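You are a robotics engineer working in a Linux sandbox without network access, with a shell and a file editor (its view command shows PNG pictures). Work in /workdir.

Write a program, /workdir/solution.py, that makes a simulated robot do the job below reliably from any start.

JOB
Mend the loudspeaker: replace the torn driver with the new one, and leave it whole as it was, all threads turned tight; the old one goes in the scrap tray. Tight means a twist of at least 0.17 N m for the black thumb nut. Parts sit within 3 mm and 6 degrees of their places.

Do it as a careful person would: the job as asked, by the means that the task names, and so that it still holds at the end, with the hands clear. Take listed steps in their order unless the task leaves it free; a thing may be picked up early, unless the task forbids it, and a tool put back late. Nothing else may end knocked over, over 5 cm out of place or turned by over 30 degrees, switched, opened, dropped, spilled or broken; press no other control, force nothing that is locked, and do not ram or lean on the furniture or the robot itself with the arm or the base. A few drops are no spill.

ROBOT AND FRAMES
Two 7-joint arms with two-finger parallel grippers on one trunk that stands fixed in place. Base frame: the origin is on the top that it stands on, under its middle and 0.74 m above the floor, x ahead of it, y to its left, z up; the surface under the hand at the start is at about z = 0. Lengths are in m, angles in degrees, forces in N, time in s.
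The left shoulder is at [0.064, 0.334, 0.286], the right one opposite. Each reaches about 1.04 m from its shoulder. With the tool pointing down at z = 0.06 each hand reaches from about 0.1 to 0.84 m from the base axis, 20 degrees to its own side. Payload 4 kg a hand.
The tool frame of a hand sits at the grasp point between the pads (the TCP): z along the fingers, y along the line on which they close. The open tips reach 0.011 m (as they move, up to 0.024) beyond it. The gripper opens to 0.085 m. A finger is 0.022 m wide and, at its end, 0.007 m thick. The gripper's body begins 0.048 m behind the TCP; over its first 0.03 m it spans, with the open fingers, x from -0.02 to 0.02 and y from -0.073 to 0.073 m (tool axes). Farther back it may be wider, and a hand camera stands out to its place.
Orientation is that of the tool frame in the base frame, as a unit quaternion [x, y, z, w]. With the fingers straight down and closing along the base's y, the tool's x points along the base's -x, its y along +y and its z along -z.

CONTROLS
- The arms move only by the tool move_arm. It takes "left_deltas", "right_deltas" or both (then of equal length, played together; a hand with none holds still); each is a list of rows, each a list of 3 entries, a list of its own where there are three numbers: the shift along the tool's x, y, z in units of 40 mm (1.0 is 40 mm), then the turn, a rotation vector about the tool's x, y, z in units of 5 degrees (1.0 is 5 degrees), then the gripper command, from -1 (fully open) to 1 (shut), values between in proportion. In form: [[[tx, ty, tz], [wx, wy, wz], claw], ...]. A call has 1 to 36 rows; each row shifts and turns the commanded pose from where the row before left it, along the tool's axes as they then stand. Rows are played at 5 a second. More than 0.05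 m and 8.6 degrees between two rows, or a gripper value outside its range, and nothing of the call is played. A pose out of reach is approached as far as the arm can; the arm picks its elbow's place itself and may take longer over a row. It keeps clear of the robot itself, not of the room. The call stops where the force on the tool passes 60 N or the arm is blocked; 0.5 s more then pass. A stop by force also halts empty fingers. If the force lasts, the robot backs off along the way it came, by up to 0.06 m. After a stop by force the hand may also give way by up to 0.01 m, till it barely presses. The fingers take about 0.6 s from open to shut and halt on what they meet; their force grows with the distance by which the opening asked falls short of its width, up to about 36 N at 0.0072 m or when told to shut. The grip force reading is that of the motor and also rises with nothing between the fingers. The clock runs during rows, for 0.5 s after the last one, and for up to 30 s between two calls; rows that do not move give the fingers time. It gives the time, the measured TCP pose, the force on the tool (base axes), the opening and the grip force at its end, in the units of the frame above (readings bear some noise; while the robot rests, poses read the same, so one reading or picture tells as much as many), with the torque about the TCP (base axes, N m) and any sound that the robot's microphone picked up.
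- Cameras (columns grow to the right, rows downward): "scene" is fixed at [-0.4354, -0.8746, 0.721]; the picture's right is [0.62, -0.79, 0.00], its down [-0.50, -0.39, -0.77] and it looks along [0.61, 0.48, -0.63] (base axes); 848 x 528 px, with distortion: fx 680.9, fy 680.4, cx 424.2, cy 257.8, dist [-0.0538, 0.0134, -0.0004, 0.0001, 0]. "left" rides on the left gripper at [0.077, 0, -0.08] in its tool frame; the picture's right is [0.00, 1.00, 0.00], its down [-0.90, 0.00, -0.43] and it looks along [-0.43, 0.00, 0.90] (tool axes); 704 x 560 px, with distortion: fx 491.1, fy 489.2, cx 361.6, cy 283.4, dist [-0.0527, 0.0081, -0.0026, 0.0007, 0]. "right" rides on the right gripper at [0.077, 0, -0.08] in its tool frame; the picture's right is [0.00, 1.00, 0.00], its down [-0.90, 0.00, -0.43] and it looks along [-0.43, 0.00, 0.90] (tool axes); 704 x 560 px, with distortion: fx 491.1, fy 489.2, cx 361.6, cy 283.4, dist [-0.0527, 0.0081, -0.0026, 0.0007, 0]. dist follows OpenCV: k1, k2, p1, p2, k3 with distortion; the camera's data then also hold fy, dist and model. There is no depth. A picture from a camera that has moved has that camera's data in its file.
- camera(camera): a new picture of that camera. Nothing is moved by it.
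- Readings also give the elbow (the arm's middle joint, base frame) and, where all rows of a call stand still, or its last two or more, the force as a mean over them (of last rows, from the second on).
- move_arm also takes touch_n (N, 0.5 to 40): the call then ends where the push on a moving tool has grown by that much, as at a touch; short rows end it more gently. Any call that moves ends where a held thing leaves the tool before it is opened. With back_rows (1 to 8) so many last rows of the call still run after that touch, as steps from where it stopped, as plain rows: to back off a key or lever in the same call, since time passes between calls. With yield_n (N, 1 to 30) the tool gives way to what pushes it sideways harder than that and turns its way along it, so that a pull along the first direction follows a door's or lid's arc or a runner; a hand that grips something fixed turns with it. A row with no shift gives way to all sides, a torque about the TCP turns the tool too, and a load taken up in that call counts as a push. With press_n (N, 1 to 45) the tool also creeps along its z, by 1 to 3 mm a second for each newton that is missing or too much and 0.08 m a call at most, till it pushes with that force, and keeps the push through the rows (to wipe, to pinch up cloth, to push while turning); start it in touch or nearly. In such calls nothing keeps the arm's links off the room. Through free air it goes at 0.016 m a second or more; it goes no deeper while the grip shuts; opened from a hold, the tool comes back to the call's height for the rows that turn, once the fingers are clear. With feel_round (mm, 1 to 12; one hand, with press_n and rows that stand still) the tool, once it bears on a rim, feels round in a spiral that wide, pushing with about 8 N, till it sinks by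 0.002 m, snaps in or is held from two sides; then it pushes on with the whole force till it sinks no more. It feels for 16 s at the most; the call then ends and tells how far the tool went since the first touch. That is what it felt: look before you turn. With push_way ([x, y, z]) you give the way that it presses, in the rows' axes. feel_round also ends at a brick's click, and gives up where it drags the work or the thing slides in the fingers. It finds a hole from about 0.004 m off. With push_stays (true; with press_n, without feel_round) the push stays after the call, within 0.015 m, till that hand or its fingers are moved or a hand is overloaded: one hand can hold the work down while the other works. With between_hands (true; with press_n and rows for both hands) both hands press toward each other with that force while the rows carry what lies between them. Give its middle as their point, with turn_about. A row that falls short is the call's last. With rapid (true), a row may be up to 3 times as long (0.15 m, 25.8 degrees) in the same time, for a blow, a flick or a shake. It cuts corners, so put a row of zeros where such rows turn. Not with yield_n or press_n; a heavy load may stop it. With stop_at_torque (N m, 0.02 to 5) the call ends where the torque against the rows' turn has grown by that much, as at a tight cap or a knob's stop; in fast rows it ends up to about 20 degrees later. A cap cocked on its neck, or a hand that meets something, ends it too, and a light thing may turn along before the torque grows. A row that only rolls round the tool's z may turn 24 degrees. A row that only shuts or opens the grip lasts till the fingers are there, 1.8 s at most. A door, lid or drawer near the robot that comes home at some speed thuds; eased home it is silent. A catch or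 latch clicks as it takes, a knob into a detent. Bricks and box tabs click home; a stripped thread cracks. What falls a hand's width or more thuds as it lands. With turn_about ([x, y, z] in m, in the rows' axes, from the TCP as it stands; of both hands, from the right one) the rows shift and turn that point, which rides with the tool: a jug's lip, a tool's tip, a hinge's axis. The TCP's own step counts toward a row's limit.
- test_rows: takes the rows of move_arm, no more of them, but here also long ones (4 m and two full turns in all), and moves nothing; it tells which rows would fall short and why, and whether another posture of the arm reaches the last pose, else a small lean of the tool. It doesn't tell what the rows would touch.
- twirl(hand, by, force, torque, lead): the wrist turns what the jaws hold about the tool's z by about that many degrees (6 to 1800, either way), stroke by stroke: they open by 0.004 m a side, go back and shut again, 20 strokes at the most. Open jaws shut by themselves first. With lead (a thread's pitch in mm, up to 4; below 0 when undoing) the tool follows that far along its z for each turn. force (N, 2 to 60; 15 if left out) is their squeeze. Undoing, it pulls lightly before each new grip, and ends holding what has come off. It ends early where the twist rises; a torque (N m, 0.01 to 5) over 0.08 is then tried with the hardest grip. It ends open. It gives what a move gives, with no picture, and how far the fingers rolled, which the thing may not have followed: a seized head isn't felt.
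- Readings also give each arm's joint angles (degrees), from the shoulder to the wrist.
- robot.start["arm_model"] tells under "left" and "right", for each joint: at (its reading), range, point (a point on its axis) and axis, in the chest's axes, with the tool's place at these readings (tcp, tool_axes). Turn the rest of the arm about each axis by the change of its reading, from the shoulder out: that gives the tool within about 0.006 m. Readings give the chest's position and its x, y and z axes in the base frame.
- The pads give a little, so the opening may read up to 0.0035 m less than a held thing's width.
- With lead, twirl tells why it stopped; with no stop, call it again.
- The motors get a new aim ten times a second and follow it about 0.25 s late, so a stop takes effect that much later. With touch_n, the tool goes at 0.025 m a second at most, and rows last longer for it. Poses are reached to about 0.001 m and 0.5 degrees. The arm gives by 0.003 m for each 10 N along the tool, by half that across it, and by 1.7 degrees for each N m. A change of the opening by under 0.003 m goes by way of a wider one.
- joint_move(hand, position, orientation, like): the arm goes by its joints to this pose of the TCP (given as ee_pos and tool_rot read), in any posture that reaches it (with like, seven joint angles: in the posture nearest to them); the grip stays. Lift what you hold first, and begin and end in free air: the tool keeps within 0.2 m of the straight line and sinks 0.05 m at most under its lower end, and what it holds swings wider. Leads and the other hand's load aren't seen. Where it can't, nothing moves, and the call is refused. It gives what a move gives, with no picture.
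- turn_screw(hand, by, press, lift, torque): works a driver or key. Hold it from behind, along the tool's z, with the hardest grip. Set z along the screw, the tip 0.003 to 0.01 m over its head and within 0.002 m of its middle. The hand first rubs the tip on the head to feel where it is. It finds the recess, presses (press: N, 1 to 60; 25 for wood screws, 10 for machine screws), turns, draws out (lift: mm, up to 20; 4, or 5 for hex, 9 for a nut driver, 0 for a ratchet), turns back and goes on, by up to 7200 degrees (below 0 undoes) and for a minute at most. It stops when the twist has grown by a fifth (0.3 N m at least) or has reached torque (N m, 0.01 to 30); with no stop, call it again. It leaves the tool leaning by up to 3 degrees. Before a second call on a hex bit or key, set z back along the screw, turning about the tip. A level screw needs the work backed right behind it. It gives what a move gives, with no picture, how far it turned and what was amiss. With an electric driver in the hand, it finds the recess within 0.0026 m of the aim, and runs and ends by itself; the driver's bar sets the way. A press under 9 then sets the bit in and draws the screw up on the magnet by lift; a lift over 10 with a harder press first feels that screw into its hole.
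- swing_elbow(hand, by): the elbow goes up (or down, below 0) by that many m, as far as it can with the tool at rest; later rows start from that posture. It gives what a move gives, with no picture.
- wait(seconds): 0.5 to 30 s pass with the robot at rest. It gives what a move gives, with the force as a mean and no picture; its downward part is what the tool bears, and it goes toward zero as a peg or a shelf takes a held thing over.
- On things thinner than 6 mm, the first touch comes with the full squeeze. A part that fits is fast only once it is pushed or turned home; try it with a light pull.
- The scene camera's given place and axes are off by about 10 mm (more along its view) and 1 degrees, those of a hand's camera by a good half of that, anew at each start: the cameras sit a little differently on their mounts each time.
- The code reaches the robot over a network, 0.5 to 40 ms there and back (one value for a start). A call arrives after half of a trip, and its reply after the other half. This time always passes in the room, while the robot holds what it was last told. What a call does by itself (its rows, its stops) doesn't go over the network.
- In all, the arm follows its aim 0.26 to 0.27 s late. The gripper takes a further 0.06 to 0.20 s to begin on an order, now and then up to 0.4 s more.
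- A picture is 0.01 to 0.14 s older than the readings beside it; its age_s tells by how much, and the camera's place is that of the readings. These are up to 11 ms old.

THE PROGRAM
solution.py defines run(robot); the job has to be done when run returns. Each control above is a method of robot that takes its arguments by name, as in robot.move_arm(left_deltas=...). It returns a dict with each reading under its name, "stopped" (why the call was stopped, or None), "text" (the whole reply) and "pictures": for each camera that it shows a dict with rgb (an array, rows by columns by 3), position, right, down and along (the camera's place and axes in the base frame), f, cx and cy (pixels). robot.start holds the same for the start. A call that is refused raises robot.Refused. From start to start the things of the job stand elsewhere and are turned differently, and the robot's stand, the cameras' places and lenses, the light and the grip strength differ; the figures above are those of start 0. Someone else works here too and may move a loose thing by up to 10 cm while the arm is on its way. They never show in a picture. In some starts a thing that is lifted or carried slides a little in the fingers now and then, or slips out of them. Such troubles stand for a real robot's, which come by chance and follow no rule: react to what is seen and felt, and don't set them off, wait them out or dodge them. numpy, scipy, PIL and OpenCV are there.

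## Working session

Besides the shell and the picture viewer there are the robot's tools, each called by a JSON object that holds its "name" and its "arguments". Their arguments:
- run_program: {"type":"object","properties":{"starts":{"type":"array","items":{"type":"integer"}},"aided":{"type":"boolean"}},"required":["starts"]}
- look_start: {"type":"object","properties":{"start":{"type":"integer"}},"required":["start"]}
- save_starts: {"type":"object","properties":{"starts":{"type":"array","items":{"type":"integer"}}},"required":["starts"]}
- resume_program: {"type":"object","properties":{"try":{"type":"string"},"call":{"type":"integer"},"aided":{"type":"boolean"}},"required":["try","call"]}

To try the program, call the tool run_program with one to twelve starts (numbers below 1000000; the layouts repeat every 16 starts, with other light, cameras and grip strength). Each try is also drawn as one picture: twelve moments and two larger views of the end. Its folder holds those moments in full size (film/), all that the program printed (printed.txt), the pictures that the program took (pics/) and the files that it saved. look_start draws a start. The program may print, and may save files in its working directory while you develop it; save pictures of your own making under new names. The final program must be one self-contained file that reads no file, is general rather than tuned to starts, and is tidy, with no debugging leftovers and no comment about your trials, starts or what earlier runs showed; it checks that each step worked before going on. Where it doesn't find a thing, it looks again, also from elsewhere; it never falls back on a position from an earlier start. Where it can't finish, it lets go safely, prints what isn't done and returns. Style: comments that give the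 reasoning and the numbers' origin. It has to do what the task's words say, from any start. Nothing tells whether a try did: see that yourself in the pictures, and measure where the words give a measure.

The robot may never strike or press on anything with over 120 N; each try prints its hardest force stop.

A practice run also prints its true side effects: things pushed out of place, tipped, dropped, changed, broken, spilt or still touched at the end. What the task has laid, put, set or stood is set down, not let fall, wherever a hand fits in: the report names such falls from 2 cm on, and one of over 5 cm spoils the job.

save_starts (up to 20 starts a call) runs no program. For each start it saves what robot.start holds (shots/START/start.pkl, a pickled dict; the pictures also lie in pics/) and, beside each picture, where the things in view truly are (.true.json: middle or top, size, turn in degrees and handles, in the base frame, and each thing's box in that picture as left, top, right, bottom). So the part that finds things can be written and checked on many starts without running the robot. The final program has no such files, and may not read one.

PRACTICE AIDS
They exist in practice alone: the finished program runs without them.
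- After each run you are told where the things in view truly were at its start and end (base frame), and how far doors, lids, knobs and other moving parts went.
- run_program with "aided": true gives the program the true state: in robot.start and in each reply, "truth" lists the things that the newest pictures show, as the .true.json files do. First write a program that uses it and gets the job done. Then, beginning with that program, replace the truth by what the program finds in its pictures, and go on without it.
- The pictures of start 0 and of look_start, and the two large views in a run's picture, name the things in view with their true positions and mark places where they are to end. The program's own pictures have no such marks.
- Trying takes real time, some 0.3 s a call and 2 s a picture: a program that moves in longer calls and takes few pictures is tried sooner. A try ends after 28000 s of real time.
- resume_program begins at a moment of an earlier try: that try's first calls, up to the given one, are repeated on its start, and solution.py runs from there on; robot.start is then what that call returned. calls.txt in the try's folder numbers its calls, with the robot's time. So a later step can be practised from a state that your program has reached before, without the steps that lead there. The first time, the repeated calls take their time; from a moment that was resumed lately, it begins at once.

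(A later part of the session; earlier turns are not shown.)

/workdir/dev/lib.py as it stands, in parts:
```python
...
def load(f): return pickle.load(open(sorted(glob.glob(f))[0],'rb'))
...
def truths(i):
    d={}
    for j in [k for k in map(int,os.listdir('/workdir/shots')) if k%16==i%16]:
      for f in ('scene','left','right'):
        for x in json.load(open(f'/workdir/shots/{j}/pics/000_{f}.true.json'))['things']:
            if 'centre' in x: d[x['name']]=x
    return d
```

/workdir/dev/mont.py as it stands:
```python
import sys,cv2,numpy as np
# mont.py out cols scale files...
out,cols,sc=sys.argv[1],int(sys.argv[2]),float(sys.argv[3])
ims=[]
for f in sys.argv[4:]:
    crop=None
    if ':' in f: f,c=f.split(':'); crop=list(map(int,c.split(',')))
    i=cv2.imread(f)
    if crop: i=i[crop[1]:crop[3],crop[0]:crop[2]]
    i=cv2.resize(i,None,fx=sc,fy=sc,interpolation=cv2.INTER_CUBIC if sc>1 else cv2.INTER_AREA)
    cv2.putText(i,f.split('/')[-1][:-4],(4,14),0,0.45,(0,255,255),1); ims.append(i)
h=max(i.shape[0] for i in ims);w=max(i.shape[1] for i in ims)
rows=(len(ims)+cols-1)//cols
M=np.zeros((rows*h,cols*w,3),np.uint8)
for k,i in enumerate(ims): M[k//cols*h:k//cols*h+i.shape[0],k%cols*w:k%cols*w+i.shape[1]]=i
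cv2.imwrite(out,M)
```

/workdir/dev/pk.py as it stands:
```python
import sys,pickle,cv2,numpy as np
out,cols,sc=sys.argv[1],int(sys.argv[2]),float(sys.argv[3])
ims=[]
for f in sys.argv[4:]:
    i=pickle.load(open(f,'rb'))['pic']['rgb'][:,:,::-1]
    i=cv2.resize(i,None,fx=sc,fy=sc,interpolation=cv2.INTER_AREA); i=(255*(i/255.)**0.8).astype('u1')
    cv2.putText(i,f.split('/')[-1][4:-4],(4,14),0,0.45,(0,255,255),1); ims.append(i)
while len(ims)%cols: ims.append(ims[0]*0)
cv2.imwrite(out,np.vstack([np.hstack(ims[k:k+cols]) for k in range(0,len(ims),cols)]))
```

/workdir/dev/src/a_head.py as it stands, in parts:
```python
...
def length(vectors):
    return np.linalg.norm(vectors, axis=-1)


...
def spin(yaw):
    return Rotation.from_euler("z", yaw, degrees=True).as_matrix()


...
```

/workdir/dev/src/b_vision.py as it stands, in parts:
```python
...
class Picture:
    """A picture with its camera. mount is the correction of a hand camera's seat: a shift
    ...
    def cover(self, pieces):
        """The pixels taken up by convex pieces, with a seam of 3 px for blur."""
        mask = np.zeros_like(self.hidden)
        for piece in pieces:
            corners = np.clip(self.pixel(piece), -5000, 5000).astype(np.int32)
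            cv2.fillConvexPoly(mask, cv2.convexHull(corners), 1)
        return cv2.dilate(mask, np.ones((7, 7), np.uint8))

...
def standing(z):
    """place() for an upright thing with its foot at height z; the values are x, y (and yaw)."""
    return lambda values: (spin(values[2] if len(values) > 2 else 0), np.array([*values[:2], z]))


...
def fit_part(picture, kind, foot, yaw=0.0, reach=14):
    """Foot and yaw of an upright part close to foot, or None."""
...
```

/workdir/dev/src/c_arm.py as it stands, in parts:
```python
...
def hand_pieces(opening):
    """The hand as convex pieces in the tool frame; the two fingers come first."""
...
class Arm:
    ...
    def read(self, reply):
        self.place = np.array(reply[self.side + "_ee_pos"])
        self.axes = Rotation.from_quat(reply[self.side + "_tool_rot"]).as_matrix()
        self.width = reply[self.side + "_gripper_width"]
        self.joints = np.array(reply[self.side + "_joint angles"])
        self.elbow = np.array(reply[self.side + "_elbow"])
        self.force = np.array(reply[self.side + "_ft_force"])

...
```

```bash
cd /workdir && ls runs runs/010_start14 | head -120; cat dev/v1.py | head -80; python3 dev/mont.py /tmp/m.png 4 0.5 $(for i in 0 1 2 3 4 5 6 7 8 9 10 11 12 13 14 15; do ls shots/$i/pics/000_scene.png; done)
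```

```text
runs:
002_start14
003_start14
004_start14
005_start14
006_start13
006_start14
006_start29
006_start30
006_start45
006_start46
007_start14
007_start30
007_start46
008_start14
008_start30
008_start46
008_start62
009_start14
010_start14
011_start14
011_start30

runs/010_start14:
calls.txt
cam_0416.1_grille_on.pkl
cam_0439.3_ring_held.pkl
cam_0442.1_ring_held.pkl
cam_0445.6_ring_held.pkl
cam_0453.8_ring_table.pkl
cam_0457.4_torn_on.pkl
cam_0461.9_torn_held.pkl
cam_0465.6_torn_held.pkl
cam_0475.4_torn_0_0.pkl
cam_0487.0_torn_1.5_0.pkl
cam_0496.9_torn_3_0.pkl
cam_0506.6_torn_0_3.pkl
cam_0516.2_torn_0_4.5.pkl
cam_0523.6_torn_on.pkl
cam_0526.0_ring_table.pkl
cam_0533.8_ring_held.pkl
cam_0539.1_ring_0_0.pkl
cam_0545.7_ring_1_0.pkl
cam_0552.4_ring_2_0.pkl
cam_0559.0_ring_0_2.pkl
cam_0565.6_ring_0_3.pkl
cam_0573.5_ring_on.pkl
cam_0575.6_grille_table.pkl
cam_0583.3_grille_held.pkl
cam_0591.6_grille_0_0.pkl
cam_0600.8_grille_1_0.pkl
cam_0606.7_grille_2_0.pkl
cam_0615.3_grille_0_2.pkl
cam_0621.3_grille_0_0.pkl
cam_0626.6_grille_0_0.pkl
cam_0635.6_grille_on.pkl
cam_0639.9_nut_table.pkl
cam_0648.7_nut_held.pkl
cam_0654.6_nut_0_0.pkl
cam_0662.1_nut_1_0.pkl
cam_0669.5_nut_2_0.pkl
cam_0677.0_nut_0_2.pkl
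cam_0684.4_nut_0_3.pkl
cam_0691.5_nut_on.pkl
cam_0697.0_nut_on.pkl
cam_0709.8_nut_on.pkl
cam_0747.7_nut_on.pkl
cam_0862.8_nut_table.pkl
cam_0872.0_nut_held.pkl
cam_0876.0_nut_on.pkl
cam_0883.6_nut_on.pkl
cam_0898.5_nut_on.pkl
cam_0945.9_nut_on.pkl
cam_0961.7_nut_on.pkl
cam_0971.3_nut_table.pkl
cam_0980.9_nut_held.pkl
cam_0986.0_nut_on.pkl
cam_1007.3_nut_on.pkl
cam_1009.4_nut_on.pkl
cam_1011.5_nut_on.pkl
film
film.png
log.txt
pics
printed.txt
solution.py
from v0 import *
def circle(r,z,n=48,at=(0,0)):
    a=np.arange(n)*2*np.pi/n; return np.c_[at[0]+r*np.cos(a),at[1]+r*np.sin(a),np.full(n,z)]
def drum(r,z0,z1,at=(0,0)): return np.r_[circle(r,z0,at=at),circle(r,z1,at=at)]
class Picture(Pic):
    def __init__(s,d,fix=np.zeros(6)):
        super().__init__(d,fix); c=cv2.GaussianBlur(s.rgb.astype('f4'),(0,0),0.8); r,g,b=cv2.split(c); m=(r+g+b)/3
        s.L=dict(light=m/(cv2.GaussianBlur(m,(0,0),8)+10),warm=(r-b)/(r+b+20),red=(r-g)/(r+g+20))
    def flat(s,P): c=(P-s.t)@s.R; return c[:,:2]/c[:,2:]*s.K[0,0]
def outline(pic,P,sp=5):
    u=pic.flat(P); k=cv2.convexHull(u.astype('f4'),returnPoints=False)[:,0]; j=np.roll(k,-1); d=u[j]-u[k]; l=np.linalg.norm(d,axis=1)+1e-9
    n=np.c_[d[:,1],-d[:,0]]/l[:,None]; S=np.r_[0,np.cumsum(l)]; t=np.arange(0,S[-1],sp); i=np.searchsorted(S,t,'right')-1; f=((t-S[i])/l[i])[:,None]
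    return P[k[i]]*(1-f)+P[j[i]]*f,n[i]
def edges(pic,uv,n,layer,sign,r):
    t=np.arange(-r-4,r+4.01,0.5); q=(uv[:,None]+n[:,None]*t[:,None]).astype('f4')
    g=-sign*gaussian_filter1d(cv2.remap(pic.L[layer],q[...,0],q[...,1],cv2.INTER_LINEAR,borderMode=cv2.BORDER_REPLICATE),1.5,axis=1,order=1)*2
    k=8+np.argmax(g[:,8:-8],1); i=np.arange(len(k)); a,b,c=g[i,k-1],g[i,k],g[i,k+1]
    return t[k]+0.25*np.clip((a-c)/(a-2*b+c-1e-9),-2,2),b
def show(pic,items,name,crop=None,sc=3):
    im=(255*(pic.rgb[:,:,::-1]/255.)**0.7).astype('u1'); im=cv2.resize(im,None,fx=sc,fy=sc,interpolation=cv2.INTER_CUBIC)
    for P in items:
        for u in pic.px(outline(pic,P,4)[0]): cv2.circle(im,tuple(np.round((u+0.5)*sc-0.5).astype(int)),1,(0,255,0),-1)
    if crop: x,y,w=crop; y=min(y,560-w//2); im=im[(y-w//2)*sc:(y+w//2)*sc,(x-w//2)*sc:(x+w//2)*sc]
    return cv2.resize(im,(780,780),interpolation=cv2.INTER_AREA)
F=np.load('/workdir/dev/fix14L.npy')
def rbox(h,r,z1):
    a=np.radians([0,30,60,90]); q=np.array([[np.cos(u)*np.cos(v),np.sin(u)*np.cos(v),np.sin(v)] for u in a for v in a])*r+[h-r,h-r,z1/2-r]
    return np.concatenate([q*[i,j,k] for i in(1,-1) for j in(1,-1) for k in(1,-1)])+[0,0,z1/2]
def put(P,x): return P@Rot.from_euler('z',x[2]).as_matrix().T+[x[0],x[1],0]
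def multi(pics,model,x,names,pr=None):
    x=np.array(x,float)
    for r in (10,6,4,3,3):
        T=[]
        for j,p in enumerate(pics):
            for i,(P,layer,sign) in enumerate(model(x,j)):
                u=p.flat(P); k=cv2.convexHull(u.astype('f4'),returnPoints=False)[:,0]; jj=np.roll(k,-1); d=u[jj]-u[k]; l=np.linalg.norm(d,axis=1)+1e-9
                n=np.c_[d[:,1],-d[:,0]]/l[:,None]; S=np.r_[0,np.cumsum(l)]; t=np.arange(0,S[-1],4); ii=np.searchsorted(S,t,'right')-1; f=((t-S[ii])/l[ii])[:,None]
                a,b,n=k[ii],jj[ii],n[ii]; uv=p.px(P[a]*(1-f)+P[b]*f); o,s=edges(p,uv,n,layer,sign,r); ok=(s>0.025)&(uv>5).all(1)&(uv<[699,555]).all(1)&(abs(o)<r-.3)
                T.append((j,i,a[ok],b[ok],f[ok],n[ok],(uv+n*o[:,None])[ok]))
        def res(x,sep=False):
            M=[model(x,j) for j in range(len(pics))]
            R=[((pics[j].px(M[j][i][0][a]*(1-f)+M[j][i][0][b]*f)-t)*n).sum(1) for j,i,a,b,f,n,t in T]
            return R if sep else np.concatenate(R)
        x=least_squares(res,x,x_scale=1e-3,loss='cauchy',f_scale=0.1*r+0.1,max_nfev=12).x
    print(dict(zip(names,np.round(x*1000,2))),x[len(names):]*1000); R=res(x,True)
    print('  ',[(t[0],t[1],len(r),round(float(np.median(r)),1),round(float(np.median(abs(r))),1)) for t,r in zip(T,R) if len(r)])
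    return x
if __name__=='__main__':
    pics=[Picture(load('runs/009_start14/cam_'+f+'*')['pic'],F) for f in ('0461','0463')]+[Picture(load('runs/009_start14/cam_'+f+'*')['pic'],F) for f in ('0439','0441','0446')]
    def cab(x,j):
        M=[(rbox(x[0],x[1],0.085),'warm',1)]+[(np.r_[circle(x[2],0.085,at=x[3]*np.array([np.cos(a),np.sin(a)])),circle(x[2],0.1012,at=x[3]*np.array([np.cos(a),np.sin(a)])),circle(x[2]-0.0008,0.102,at=x[3]*np.array([np.cos(a),np.sin(a)]))],'warm',-1) for a in np.radians([90,210,330])]
        if j<2: M.append((circle(x[4],0.085),'light',-1))
        return [(put(P,x[5:8]),l,s) for P,l,s in M]
    x=multi(pics,cab,[0.065,0.003,0.003,0.044,0.019,0.252,-0.2605,0],['half','round','stud','studR','hole'])
    ims=[show(pics[j],[m[0] for m in cab(x,j)],'',(352,280,560)) for j in (0,1,4)]
    C=x[5:8]
    pics=[Picture(load('runs/010_start14/cam_'+f+'*')['pic'],F) for f in ('0457','0523')]
    def drv(x,j): return [(put(P,[*x[5+2*j:7+2*j],0]),l,s) for P,l,s in [(np.r_[drum(x[0],0.085,0.0952),circle(x[0]-0.0008,0.096)],'warm',-1),(circle(x[1],0.096),'light',1),(circle(x[2],x[3]),'light',1),(circle(x[4],0.0905),'light',-1)]]
    x=multi(pics,drv,[0.025,0.021,0.021,0.0915,0.007,0.252,-0.2605,0.252,-0.2605],['rim','inner','cone','conez','cap'])
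    ims.append(show(pics[0],[m[0] for m in drv(x,0)],'',(360,340,200)))
    pics=[Picture(load('runs/010_start14/cam_'+f+'*')['pic'],F) for f in ('0453','0526')]
    def ring(x,j): return [(put(P,[*x[3+2*j:5+2*j],0]),l,s) for P,l,s in [(np.r_[drum(x[0],0.004,0.0124),circle(x[0]-0.0006,0.013)],'red',1),(circle(x[1],0.0127),'red',-1),(circle(x[2],0.0003),'red',-1)]]
    x=multi(pics,ring,[0.025,0.018,0.018,0.192,0.08,0.192,0.08],['out','in','in0'])
    ims.append(show(pics[0],[m[0] for m in ring(x,0)],'',(360,330,200)))
    pics=[Picture(load('runs/010_start14/cam_'+f+'*')['pic'],F) for f in ('0862','0639','0648')]
    def nut(x,j): return [(put(P,[*x[4:6],0]),l,s) for P,l,s in [(drum(x[0],0,0.02),'light',-1),(drum(x[1],x[3],0.03),'light',-1),(circle(x[2],0.03),'light',-1)]]
    x=multi(pics,nut,[0.0085,0.0124,0.0045,0.021,0.2005,-0.1195],['stem','head','bore','neck'])
    ims.append(show(pics[0],[m[0] for m in nut(x,0)],'',(365,310,130)))
    cv2.imwrite('/tmp/m.png',np.vstack([np.hstack(ims[:3]),np.hstack(ims[3:])])[::1,::1])
```

View /tmp/m.png

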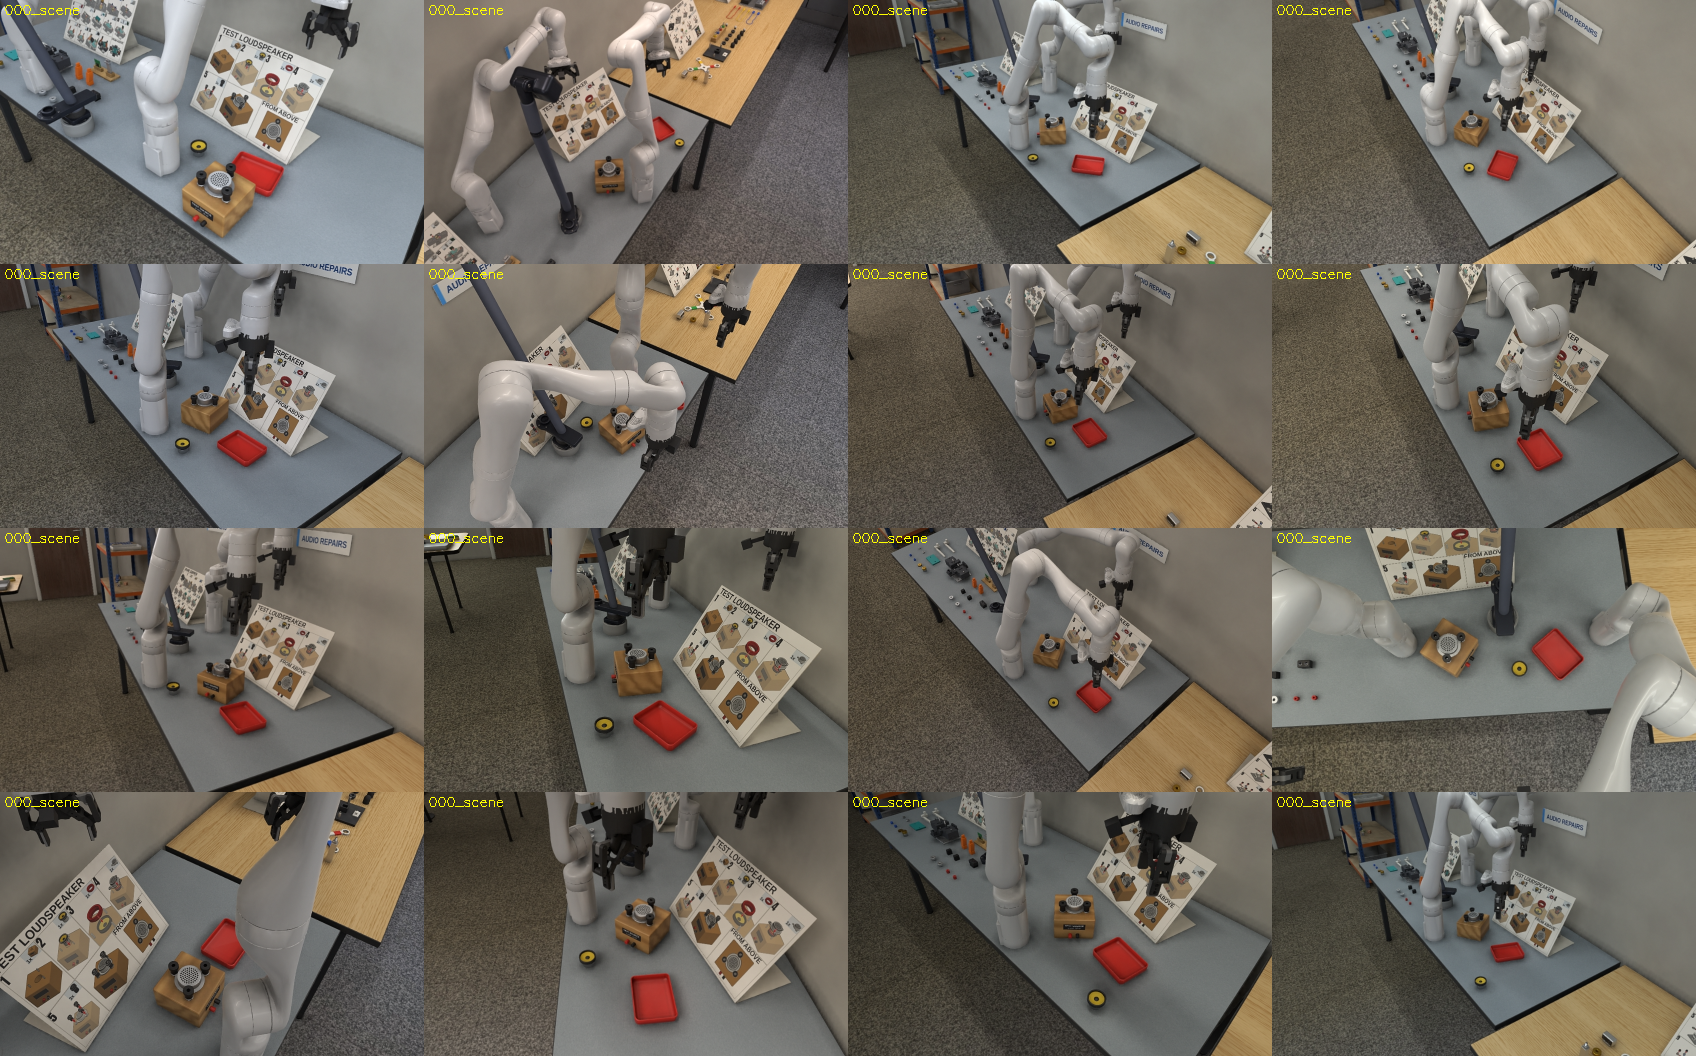

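```bash
cd /workdir && cat > /tmp/t.py <<'E'
exec(open('dev/lib.py').read())
for i in range(16):
    t=truths(i); s=load(f'shots/{i}/start.pkl')
    def g(n):
        x=t.get(n); 
        return f"({x['centre'][0]:.3f},{x['centre'][1]:.3f}) {x['yaw']:4.0f} R{length(np.array(x['centre'][:2])-COLUMNS['right']):.2f} L{length(np.array(x['centre'][:2])-COLUMNS['left']):.2f}" if x else '-'
    print(i,'cab',g('loudspeaker cabinet'),'| drv',g('new driver'),'| tray',g('scrap tray'),'| leaf',g('loudspeaker leaflet'))
    print('     L',np.array(s['left_ee_pos']),round(s['left_joint angles'][2]),'R',np.array(s['right_ee_pos']),round(s['right_joint angles'][2]), 'cam',np.array(s['pictures']['scene']['position']))
print(t['loudspeaker leaflet']); print(s.keys()); print(s['pictures']['left'].keys())
E
python3 /tmp/t.py; python3 dev/pk.py /tmp/m.png 4 0.62 runs/010_start14/cam_{0416,0439,0453,0457,0461,0533,0575,0583,0639,0648,0654,0872}*
```

```text
0 cab (0.023,-0.550)  -91 R0.22 L0.88 | drv (0.156,-0.381)  -56 R0.11 L0.72 | tray (0.184,-0.562)   98 R0.26 L0.90 | leaf (0.400,-0.416)  -97 R0.35 L0.82
     L [ 0.46 -0.04  0.38] 6 R [ 0.46 -0.59  0.3 ] 34 cam [-0.44 -0.87  0.72]
1 cab (0.156,-0.200)  -98 R0.16 L0.54 | drv (0.291,-0.581)  -74 R0.34 L0.94 | tray (0.423,-0.513)   22 R0.41 L0.92 | leaf (0.518,-0.136)  -53 R0.50 L0.65
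     L [ 0.46 -0.07  0.38] 0 R [ 0.42 -0.47  0.38] 63 cam [-0.76 -0.1   1.33]
2 cab (0.197,-0.237)  -74 R0.17 L0.58 | drv (0.164,-0.465) -129 R0.17 L0.80 | tray (0.419,-0.443)    0 R0.38 L0.85 | leaf (0.501,-0.176)  -39 R0.47 L0.67
     L [ 0.45 -0.07  0.38] 0 R [ 0.45 -0.6   0.31] 28 cam [ 0.56 -1.67  0.96]
3 cab (0.207,-0.256) -101 R0.16 L0.60 | drv (0.265,-0.481)  165 R0.25 L0.84 | tray (0.407,-0.414)   83 R0.36 L0.82 | leaf (0.500,-0.138)  -39 R0.48 L0.64
     L [ 0.45 -0.08  0.3 ] 3 R [ 0.41 -0.43  0.32] 89 cam [ 0.53 -1.35  1.27]
4 cab (0.222,-0.246) -114 R0.18 L0.60 | drv (0.188,-0.437)  138 R0.17 L0.78 | tray (0.383,-0.399)  143 R0.33 L0.80 | leaf (0.472,-0.185)  -46 R0.44 L0.66
     L [ 0.46 -0.03  0.38] 0 R [ 0.39 -0.49  0.31] 39 cam [ 0.41 -1.28  0.75]
5 cab (0.161,0.154)   77 R0.49 L0.20 | drv (0.016,0.110) -139 R0.44 L0.22 | tray (0.223,0.416)  -60 R0.76 L0.18 | leaf -
     L [0.37 0.49 0.36] 19 R [0.38 0.01 0.28] 0 cam [ 0.56 -0.41  1.14]
6 cab (0.209,-0.282)  -52 R0.16 L0.63 | drv (0.230,-0.502)  -67 R0.24 L0.85 | tray (0.382,-0.382)  -45 R0.33 L0.78 | leaf (0.341,-0.016)  -44 R0.42 L0.45
     L [ 0.45 -0.07  0.38] 2 R [ 0.36 -0.52  0.36] 29 cam [ 0.51 -1.42  1.17]
7 cab (0.228,-0.359)  -61 R0.17 L0.71 | drv (0.335,-0.569)   21 R0.36 L0.94 | tray (0.453,-0.452)  -45 R0.41 L0.88 | leaf (0.405,-0.110)  -34 R0.41 L0.56
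     L [ 0.46 -0.06  0.36] -2 R [ 0.42 -0.58  0.3 ] 24 cam [ 0.47 -1.16  1.01]
8 cab (0.324,-0.313)  -14 R0.26 L0.70 | drv (0.161,-0.379)   30 R0.11 L0.72 | tray (0.453,-0.453)  -45 R0.41 L0.88 | leaf (0.499,-0.129)  -38 R0.48 L0.64
     L [ 0.46 -0.01  0.36] 2 R [ 0.45 -0.53  0.35] 42 cam [ 0.68 -1.38  0.65]
9 cab (0.232,-0.284)  -54 R0.18 L0.64 | drv (0.262,-0.516)  -11 R0.27 L0.87 | tray (0.391,-0.425)  159 R0.34 L0.82 | leaf (0.509,-0.190)  -46 R0.47 L0.69
     L [ 0.54 -0.04  0.31] -4 R [ 0.37 -0.51  0.38] 34 cam [ 0.58 -1.    0.6 ]
10 cab (0.218,-0.225) -103 R0.19 L0.58 | drv (0.268,-0.506)   34 R0.27 L0.86 | tray (0.453,-0.452)  -45 R0.41 L0.88 | leaf (0.499,-0.185)  -45 R0.46 L0.68
     L [ 0.54 -0.08  0.28] 6 R [ 0.43 -0.53  0.33] 32 cam [ 0.34 -1.24  1.42]
11 cab (0.096,-0.167)  144 R0.17 L0.50 | drv (0.168,0.041)   89 R0.39 L0.31 | tray - | leaf -
     L [ 0.54 -0.01  0.31] -8 R [ 0.4  -0.52  0.36] 37 cam [ 0.31 -0.08  1.08]
12 cab (0.239,-0.253)  -41 R0.19 L0.61 | drv (0.155,-0.367)   93 R0.10 L0.70 | tray (0.382,-0.382)  -45 R0.33 L0.78 | leaf (0.373,-0.022)  -36 R0.44 L0.47
     L [ 0.46 -0.04  0.38] 0 R [ 0.38 -0.51  0.38] 33 cam [-0.18 -0.21  0.81]
13 cab (0.277,-0.279)    5 R0.22 L0.65 | drv (0.226,-0.473)   -1 R0.22 L0.82 | tray (0.453,-0.452)  -45 R0.41 L0.88 | leaf (0.499,-0.134)  -30 R0.48 L0.64
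     L [ 0.45 -0.07  0.38] 1 R [ 0.37 -0.45  0.38] 19 cam [ 0.71 -0.83  0.72]
14 cab (0.251,-0.267)    0 R0.20 L0.63 | drv (0.308,-0.566)  108 R0.34 L0.93 | tray (0.390,-0.419)  -57 R0.34 L0.82 | leaf (0.499,-0.113)  -60 R0.49 L0.62
     L [ 0.45 -0.08  0.31] -23 R [ 0.38 -0.5   0.38] 35 cam [ 0.21 -0.95  0.69]
15 cab (0.236,-0.250)  -98 R0.19 L0.61 | drv (0.374,-0.647)   60 R0.45 L1.03 | tray (0.444,-0.400) -154 R0.39 L0.82 | leaf (0.533,-0.177)  -40 R0.50 L0.69
     L [ 0.46 -0.04  0.38] -1 R [ 0.42 -0.48  0.28] 48 cam [ 0.62 -1.68  0.97]
{'name': 'loudspeaker leaflet', 'centre': [0.533, -0.177, 0.133], 'size': [0.42, 0.193, 0.265], 'yaw': -40.0, 'tilt': 0, 'foot_top_z': [0.0, 0.265], 'box': [474, 188, 733, 580]}
dict_keys(['stopped', 'text', 'time_s', 'left_ee_pos', 'left_tool_rot', 'left_ft_force', 'left_wrist_torque', 'left_gripper_width', 'left_finger_force', 'left_joint angles', 'left_elbow', 'right_ee_pos', 'right_tool_rot', 'right_ft_force', 'right_wrist_torque', 'right_gripper_width', 'right_finger_force', 'right_joint angles', 'right_elbow', 'chest position', 'chest axes', 'pictures', 'arm_model'])
dict_keys(['position', 'right', 'down', 'along', 'f', 'cx', 'cy', 'fy', 'dist', 'model', 'age_s', 'rgb'])
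```

View /tmp/m.png

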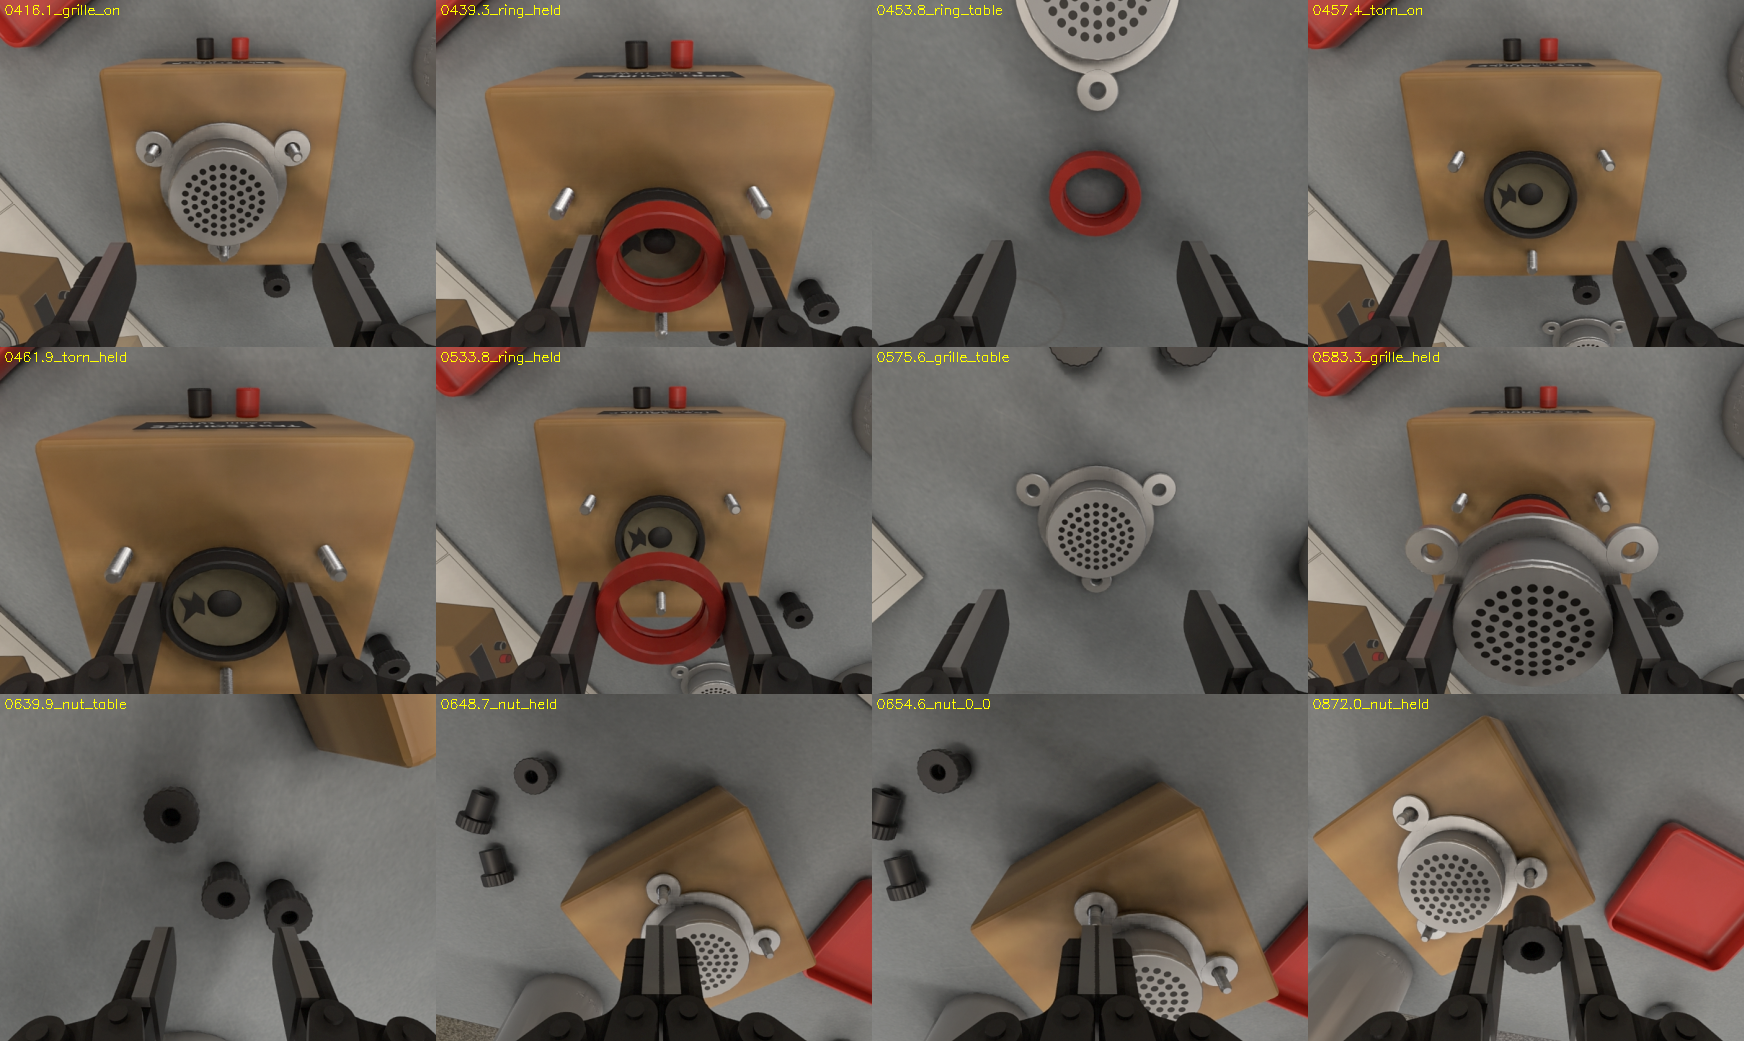

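```bash
cd /workdir && cut -c1-170 runs/011_start14/log.txt | awk 'NR<=62 || NR>=84' | head -120
```

```text
   grip t23 [ 251.3 -216.   135.5] yaw -170.1 tz -0.01 f [0.3 0.5 1.7] nut [0.251, -0.216, 0.104] 0.0 cab [0.251, -0.267] 0.0 []
undo -168.3 -0.08
undo -166.1 -0.07
undo -164.3 -0.06
undo -162.2 0.01
undo -160.1 -0.03
undo -158.2 -0.01
undo -156.0 -0.02
undo -154.2 0.02
undo -151.9 -0.02
undo -150.1 -0.04
undo -148.0 0.0
undo -146.1 -0.05
undo -144.0 0.03
undo -142.3 -0.03
   undone t45 [ 251.2 -215.7  135.6] yaw -142.3 tz -0.03 f [0.6 0.7 0.2] nut [0.251, -0.216, 0.104] 26.0 cab [0.251, -0.267] 0.0 []
   stroke t50 [ 250.5 -216.5  136. ] yaw 30.3 tz -0.04 f [-2.8  1.5  1.6] nut [0.251, -0.216, 0.105] -162.0 cab [0.251, -0.267] 0.0 []
   stroke t61 [ 251.2 -216.   136.2] yaw 29.8 tz -0.02 f [0.8 0.9 2.9] nut [0.251, -0.216, 0.105] 38.0 cab [0.251, -0.267] 0.0 []
73.7, -1.2]
right_elbow: [0.0983, -0.4071, 0.6993]
left joints allow a turn about the tool's z of: [110.0, -300.0]
chest position: [0.0001, 0.0001, 0.2858]
chest axes: [[1.0, 0.0, 0.0], [0.0, 1.0, 0.0], [0.0, 0.0, 1.0]]
stopped in row 19 (left hand): the torque grew by the amount asked; the commanded pose is now the measured one
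   fast t76 [ 250.8 -216.2  134.8] yaw -163.3 tz -0.1 f [1.  0.5 0.1] nut [0.251, -0.216, 0.104] 5.0 cab [0.251, -0.267] 0.0 []
   held t77 [ 250.8 -216.1  134.8] yaw -163.2 tz -0.01 f [-0.8  0.4  0.5] nut [0.251, -0.216, 0.104] 5.0 cab [0.251, -0.267] 0.0 []
   regrip t85 [ 250.8 -216.   135.1] yaw 30.0 tz 0.02 f [ 1.3 -0.9 -0.5] nut [0.251, -0.216, 0.104] 5.0 cab [0.251, -0.267] 0.0 []
do 28.2 0.07 [ 0.2 -1.5  0. ]
do 26.2 0.09 [-0.5  0.3 -0.2]
do 24.2 0.08 [0.1 0.3 0.8]
do 22.4 0.07 [-0.1 -0.4  0.4]
do 20.3 0.08 [ 0.5 -0.7 -0.4]
do 18.5 0.08 [-1.2  0.6  2. ]
do 16.2 0.17 [-0.8  0.5  1.8]
do 14.4 0.05 [-0.1 -0.2  3.7]
do 12.4 0.07 [-0.8 -0.2  1.5]
do 10.2 0.08 [-0.2 -0.1  0.9]
do 8.4 0.08 [-0.4  0.7 -0.6]
do 6.5 0.09 [0.  0.  0.4]
   tight t104 [ 251.1 -216.1  135.1] yaw 6.5 tz 0.09 f [0.  0.  0.4] nut [0.251, -0.216, 0.104] -10.0 cab [0.251, -0.267] 0.0 []
do 2.5 0.07 [ 1.  -0.8 -0.4] False
do -1.5 0.12 [0.1 0.  0.8] False
do -5.7 0.18 [ 0.9 -0.2  0.8] False
do -9.4 0.32 [0.1 1.4 1. ] False
do -13.3 0.22 [-0.1  0.1 -0.3] False
do -17.5 0.27 [-0.5 -0.7 -0.7] False
do -21.3 0.11 [ 1.2 -1.4  0.3] False
do -25.5 0.18 [0.  1.2 1. ] False
do -29.4 0.08 [-0.6 -1.7  0.7] False
do -33.7 0.07 [ 0.2  0.3 -0.3] False
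   over t119 [ 251.  -216.2  134.9] yaw -33.7 tz 0.07 f [ 0.2  0.3 -0.3] nut [0.251, -0.216, 0.104] -30.0 cab [0.251, -0.267] 0.0 []
pull t256 [ 288.6 -281.6  154.8] yaw 29.7 f [-0.1 -0.4  0.2] tz 0.0 w 0.0251 38.2 q3 22 
   free t256 [ 288.6 -281.6  154.8] yaw 29.7 tz 0.0 f [-0.1 -0.4  0.2] nut [0.289, -0.282, 0.13] -118.0 cab [0.251, -0.267] 0.0 []
t the tool's z of: [290.0, -90.0]
chest position: [0.0001, 0.0001, 0.2858]
chest axes: [[1.0, 0.0, 0.0], [0.0, 1.0, 0.0], [0.0, 0.0, 1.0]]
stopped in row 17 (left hand): the force on the tool changed by as much as was asked; the commanded pose now lies on the row's line, as far along as the tool got
   try (0, 0) t261 [ 289.6 -281.7  135.2] yaw 29.7 tz 0.0 f [ 1.2  0.3 -0.2] nut [0.289, -0.282, 0.11] -118.0 cab [0.251, -0.267] 0.0 []
   try (1, 0) t266 [ 289.5 -281.7  140.3] yaw 29.7 tz 0.02 f [ 0.4  0.4 -0.3] nut [0.29, -0.282, 0.115] -118.0 cab [0.251, -0.267] 1.0 []
   try (2, 0) t271 [ 290.8 -281.6  141.2] yaw 29.7 tz 0.03 f [-0.7  0.   0. ] nut [0.291, -0.282, 0.116] -118.0 cab [0.251, -0.267] 1.0 []
   try (3, 0) t276 [ 292.2 -281.6  142.2] yaw 29.7 tz 0.02 f [-0.4  0.6  0.1] nut [0.292, -0.282, 0.117] -118.0 cab [0.251, -0.267] 1.0 []
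   try (0, 1) t281 [ 289.8 -280.9  135.3] yaw 29.7 tz 0.0 f [ 0.6 -0.4  0.9] nut [0.29, -0.281, 0.11] -118.0 cab [0.251, -0.267] 1.0 []
   held t438 [ 291.3 -281.1  137.1] yaw -128.4 tz -0.01 f [ 0.4 -0.9 -0.3] nut [0.291, -0.282, 0.104] 40.0 cab [0.253, -0.267] 0.0 []
   slow t439 [ 291.3 -281.1  137.1] yaw -128.7 tz -0.03 f [ 0.6 -0.2  0.5] nut [0.291, -0.282, 0.104] 40.0 cab [0.253, -0.267] 0.0 []
   held t441 [ 291.3 -281.1  137.1] yaw -128.7 tz 0.0 f [0.3 0.5 0.6] nut [0.291, -0.282, 0.104] 40.0 cab [0.253, -0.267] 0.0 []
   slow t442 [ 291.3 -281.   137.1] yaw -128.9 tz -0.09 f [0.5 0.  0.5] nut [0.291, -0.282, 0.104] 39.0 cab [0.253, -0.267] 0.0 []
   held t443 [ 291.3 -281.1  137.1] yaw -128.8 tz -0.01 f [0.8 0.  0. ] nut [0.291, -0.282, 0.104] 40.0 cab [0.253, -0.267] 0.0 []
, -0.09]
right_wrist_torque: [-0.03, 0.0, -0.04]
right_gripper_width: 0.0851
right_finger_force: 0.1
right_joint angles: [-58.7, 11.5, 0.3, 94.8, 0.0, 73.7, -1.2]
right_elbow: [0.0983, -0.4071, 0.6993]
chest position: [0.0001, 0.0001, 0.2858]
chest axes: [[1.0, 0.0, 0.0], [0.0, 1.0, 0.0], [0.0, 0.0, 1.0]]
fingers rolled: 144.0
strokes: 3
stopped: the twist at the wrist rose to the torque asked for
   twirl t473 [ 214.1 -282.9  134.9] yaw -87.9 tz 0.02 f [-0.3  0.3  0.5] nut [0.214, -0.282, 0.104] -13.0 cab [0.252, -0.267] 0.0 []
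undo -86.2 -0.17
undo -84.3 -0.13
undo -82.0 -0.14
undo -80.1 -0.06
undo -78.2 -0.11
undo -76.0 -0.09
undo -74.2 -0.05
undo -72.0 -0.05
undo -70.1 -0.03
undo -68.1 -0.06
```

```bash
cd /workdir && cat > /tmp/t.py <<'E'
exec(open('dev/lib.py').read())
F=np.load('dev/fix14L.npy')
ims=[]
for f in sorted(glob.glob('runs/010_start14/cam_*.pkl')):
    d=pickle.load(open(f,'rb')); p=Picture(d['pic'],F); tag=f.split('cam_')[1][:-4]
    p.hidden|=p.cover([x@d['R'].T+d['p'] for x in hand_pieces(d['w'])[:4]])
    T={t['name']:t for t in d['truth'] if 'centre' in t}
    out=tag.ljust(24); t0=time.time()
    c=T.get('loudspeaker cabinet')
    if c and 'table' not in tag:
        ax=np.array(c['centre'][:2])+spin(c['yaw'])[:2,:2]@[0,0.0067]
        v,s=fit(p,[BOX],standing(0),np.r_[ax+0.002,c['yaw']+1],(0.01,0.01,5))
        v2,s2=fit(p,[BARE_STUDS],standing(0),v,(0.001,0.001,0.5),4)
        out+=f" box {(v[:2]-ax)*1000} {v[2]-c['yaw']:.2f} {s} studs-box {(v2-v)*[1000,1000,1]} {s2}"
    for n,k,name in (('ring',RING,'red spacer ring'),('torn',DRIVER,'torn driver'),('grille',GRILLE,'round grille'),('nut',NUT,'black thumb nut')):
        if n in tag and ('_on' in tag or 'table' in tag):
            for t in d['truth']:
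                if t['name']==name and 'centre' in t and t['tilt']<5:
                    ft=np.r_[t['centre'][:2],t['foot_top_z'][0]]
                    if k is GRILLE: ft[:2]-=spin(t['yaw'])[:2,:2]@[0,0.0092]
                    r=fit_part(p,k,ft+[0.002,-0.002,0],t['yaw']+3)
                    sh=None if k is GRILLE else fit(p,k.outlines,standing(ft[2]),ft[:2],(0.01,0.01),4)[1]
                    out+=f"\n      {n} z{ft[2]} {None if r is None else ((r[0]-ft)*1000, round(r[1]-t['yaw'],1))} {sh}"
    print(out,'%.2fs'%(time.time()-t0))
E
python3 /tmp/t.py
```

```text
0416.1_grille_on         box [0.16 0.46] 0.50 [0.97] studs-box [-0.02  0.37  0.35] [0.19]
      grille z0.085 (array([0.11, 0.42, 0.  ]), np.float64(0.5)) None 0.30s
0439.3_ring_held         box [0.51 0.47] 0.50 [0.92] studs-box [ 0.04 -0.04  0.04] [0.81] 0.06s
0442.1_ring_held         box [0.06 0.62] 0.49 [0.9] studs-box [-0.1  -0.07  0.06] [1.] 0.07s
0445.6_ring_held         box [2. 2.] 1.00 [0.] studs-box [0. 0. 0.] [0.] 0.04s
0453.8_ring_table       
      ring z0.0 (array([0.46, 0.46, 0.  ]), 3.0) [1. 1.] 0.05s
0457.4_torn_on           box [0.09 0.49] 0.43 [0.96] studs-box [-0.12 -0.05  0.06] [0.85]
      torn z0.059 (array([0.59, 0.28, 0.  ]), 3.0) [1.   0.93] 0.07s
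0461.9_torn_held         box [0.35 0.77] 0.49 [0.94] studs-box [ 0.02 -0.02  0.03] [0.97] 0.04s
0465.6_torn_held         box [0.55 0.68] 0.46 [0.81] studs-box [-0.13 -0.    0.01] [0.64] 0.04s
0475.4_torn_0_0          box [0.09 0.68] 0.49 [0.93] studs-box [ 0.03 -0.03  0.02] [0.96] 0.04s
0487.0_torn_1.5_0        box [0.13 0.67] 0.49 [0.93] studs-box [ 0.03 -0.01  0.01] [0.96] 0.04s
0496.9_torn_3_0          box [0.36 0.68] 0.48 [0.92] studs-box [ 0.03 -0.06  0.03] [0.84] 0.04s
0506.6_torn_0_3          box [0.39 0.59] 0.48 [0.92] studs-box [ 0.03 -0.08  0.03] [0.83] 0.04s
0516.2_torn_0_4.5        box [ 0.53 -0.53] 0.50 [0.92] studs-box [ 0.03 -0.09  0.04] [0.81] 0.04s
0523.6_torn_on           box [ 0.56 -0.36] 0.48 [0.96] studs-box [-0.06 -0.08  0.11] [0.99]
      torn z0.059 (array([0.7 , 0.01, 0.  ]), 3.0) [1.   0.92] 0.07s
0526.0_ring_table       
      ring z0.0 (array([-0.1 ,  0.19,  0.  ]), 3.0) [1. 1.] 0.05s
0533.8_ring_held         box [ 0.33 -0.19] 0.49 [0.92] studs-box [-0.11 -0.03  0.02] [1.] 0.04s
0539.1_ring_0_0          box [ 0.4  -0.28] 0.49 [0.92] studs-box [ 0.02 -0.02  0.02] [0.8] 0.05s
0545.7_ring_1_0          box [ 0.42 -0.45] 0.49 [0.92] studs-box [ 0.04 -0.02  0.04] [0.8] 0.05s
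0552.4_ring_2_0          box [ 0.39 -0.44] 0.48 [0.92] studs-box [ 0.04 -0.02  0.01] [0.8] 0.05s
0559.0_ring_0_2          box [ 0.25 -0.18] 0.49 [0.92] studs-box [ 0.06 -0.06  0.04] [0.77] 0.06s
0565.6_ring_0_3          box [ 0.56 -0.41] 0.50 [0.91] studs-box [ 0.02  0.02 -0.  ] [0.74] 0.06s
0573.5_ring_on           box [ 0.43 -0.24] 0.47 [0.96] studs-box [-0.06 -0.15  0.08] [1.]
      ring z0.092 (array([-0.03,  0.21,  0.  ]), 3.0) [0.98 0.98] 0.10s
0575.6_grille_table     
      grille z0.0 (array([0.07, 0.24, 0.  ]), np.float64(0.5)) None 0.11s
0583.3_grille_held       box [ 0.36 -0.35] 0.49 [0.68] studs-box [-0.08 -0.07  0.18] [0.64] 0.05s
0591.6_grille_0_0        box [ 0.11 -0.23] 0.49 [0.9] studs-box [ 0.02 -0.13  0.  ] [0.27] 0.06s
0600.8_grille_1_0        box [ 0.23 -0.21] 0.48 [0.9] studs-box [ 0.02 -0.18  0.03] [0.29] 0.06s
0606.7_grille_2_0        box [ 0.57 -0.21] 0.50 [0.79] studs-box [-0.29 -0.22  0.17] [0.27] 0.07s
0615.3_grille_0_2        box [ 0.31 -0.08] 0.51 [0.91] studs-box [-0.08 -0.1   0.1 ] [0.19] 0.06s
0621.3_grille_0_0        box [ 0.59 -0.32] 0.50 [0.79] studs-box [ 0.18  0.23 -0.36] [0.23] 0.06s
0626.6_grille_0_0        box [ 0.54 -0.29] 0.48 [0.79] studs-box [ 0.13  0.26 -0.39] [0.27] 0.06s
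0635.6_grille_on         box [ 0.34 -0.12] 0.49 [0.95] studs-box [-0.22  0.18 -0.21] [0.29]
      grille z0.085 (array([-0.19,  0.4 ,  0.  ]), np.float64(-0.2)) None 0.18s
0639.9_nut_table        
      nut z0.0 (array([0.64, 0.28, 0.  ]), 3.0) [1.   0.85]
      nut z0.0 (array([ 0.36, -0.31,  0.  ]), 3.0) [0.96 1.  ]
      nut z0.0 (array([ 0.86, -0.35,  0.  ]), 3.0) [1.   0.86] 0.15s
0648.7_nut_held          box [ 0.27 -0.25] 0.61 [0.96] studs-box [-0.29 -0.07 -0.06] [0.16] 0.06s
0654.6_nut_0_0           box [ 0.56 -0.27] 0.68 [0.96] studs-box [-0.23 -0.34  0.16] [0.31] 0.06s
0662.1_nut_1_0           box [ 0.39 -0.45] 0.70 [0.96] studs-box [-0.27 -0.4   0.22] [0.28] 0.07s
0669.5_nut_2_0           box [ 0.56 -0.3 ] 0.70 [0.96] studs-box [-0.15 -0.44  0.13] [0.26] 0.07s
0677.0_nut_0_2           box [ 0.4 -0.2] 0.67 [0.98] studs-box [-0.07 -0.15 -0.09] [0.28] 0.07s
0684.4_nut_0_3           box [ 0.43 -0.36] 0.72 [0.96] studs-box [-0.17 -0.63  0.07] [0.29] 0.06s
0691.5_nut_on            box [ 0.5  -0.28] 0.70 [0.98] studs-box [-0.14 -0.32  0.03] [0.33]
      nut z0.0 (array([ 0.36, -0.59,  0.  ]), 3.0) [1.  0.9] 0.11s
0697.0_nut_on            box [ 0.79 -0.45] 0.57 [0.94] studs-box [-0.25  0.1  -0.04] [0.17]
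      nut z0.0 (array([ 0.22, -0.85,  0.  ]), 3.0) [1.   0.91] 0.11s
0709.8_nut_on            box [ 0.49 -0.5 ] 0.42 [0.87] studs-box [-0.31 -0.17 -0.01] [0.17]
      nut z0.0 (array([ 0.22, -0.84,  0.  ]), 3.0) [1.   0.95] 0.11s
0747.7_nut_on            box [ 0.78 -0.55] 0.52 [0.94] studs-box [-0.21  0.06 -0.03] [0.13]
      nut z0.0 (array([ 0.35, -0.89,  0.  ]), 3.0) [0.98 1.  ] 0.11s
0862.8_nut_table        
      nut z0.0 (array([ 0.59, -0.53,  0.  ]), 3.0) [1.   0.85] 0.07s
0872.0_nut_held          box [ 0.33 -0.45] 0.46 [0.93] studs-box [-0.72  0.39 -0.14] [0.21] 0.06s
0876.0_nut_on            box [ 0.56 -0.55] 0.47 [0.93] studs-box [ 0.04  0.26 -0.11] [0.18]
      nut z0.095 None [1.  0.4] 0.12s
0883.6_nut_on            box [ 0.43 -0.45] 0.61 [0.89] studs-box [ 0.11  0.51 -0.34] [0.22]
      nut z0.094 None [0.83 0.44] 0.11s
0898.5_nut_on            box [0.61 0.47] 0.59 [0.89] studs-box [ 0.11  0.55 -0.36] [0.23]
      nut z0.094 None [0.8  0.54] 0.12s
0945.9_nut_on            box [0.48 0.37] 0.35 [0.87] studs-box [-0.12  0.21 -0.21] [0.19]
      nut z0.092 None [0.47 0.  ] 0.11s
0961.7_nut_on            box [0.22 0.41] 0.45 [1.] studs-box [ 0.23  0.24 -0.03] [0.26]
      nut z0.092 None [0. 0.] 0.11s
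0971.3_nut_table        
      nut z0.092 None [0. 0.] 0.06s
0980.9_nut_held          box [0.54 0.63] 0.52 [0.88] studs-box [-0.01 -0.05  0.29] [0.11] 0.07s
0986.0_nut_on            box [0.26 0.39] 0.45 [0.82] studs-box [-0.21 -0.43 -0.04] [0.18]
      nut z0.092 (array([-0.23,  0.49,  0.  ]), 3.0) [0.8  0.84] 0.12s
1007.3_nut_on            box [0.66 0.56] -0.30 [0.9] studs-box [-0.21  0.02 -0.14] [0.26]
      nut z0.092 (array([-0.13, -0.21,  0.  ]), 3.0) [0.85 1.  ] 0.13s
1009.4_nut_on            box [0.62 0.54] -0.30 [0.9] studs-box [-0.12  0.09 -0.09] [0.25]
      nut z0.092 (array([-0.17, -0.22,  0.  ]), 3.0) [0.83 1.  ] 0.12s
1011.5_nut_on            box [0.64 0.55] -0.30 [0.9] studs-box [-0.09  0.06 -0.06] [0.24]
      nut z0.092 (array([-0.12, -0.22,  0.  ]), 3.0) [0.88 1.  ] 0.11s
```

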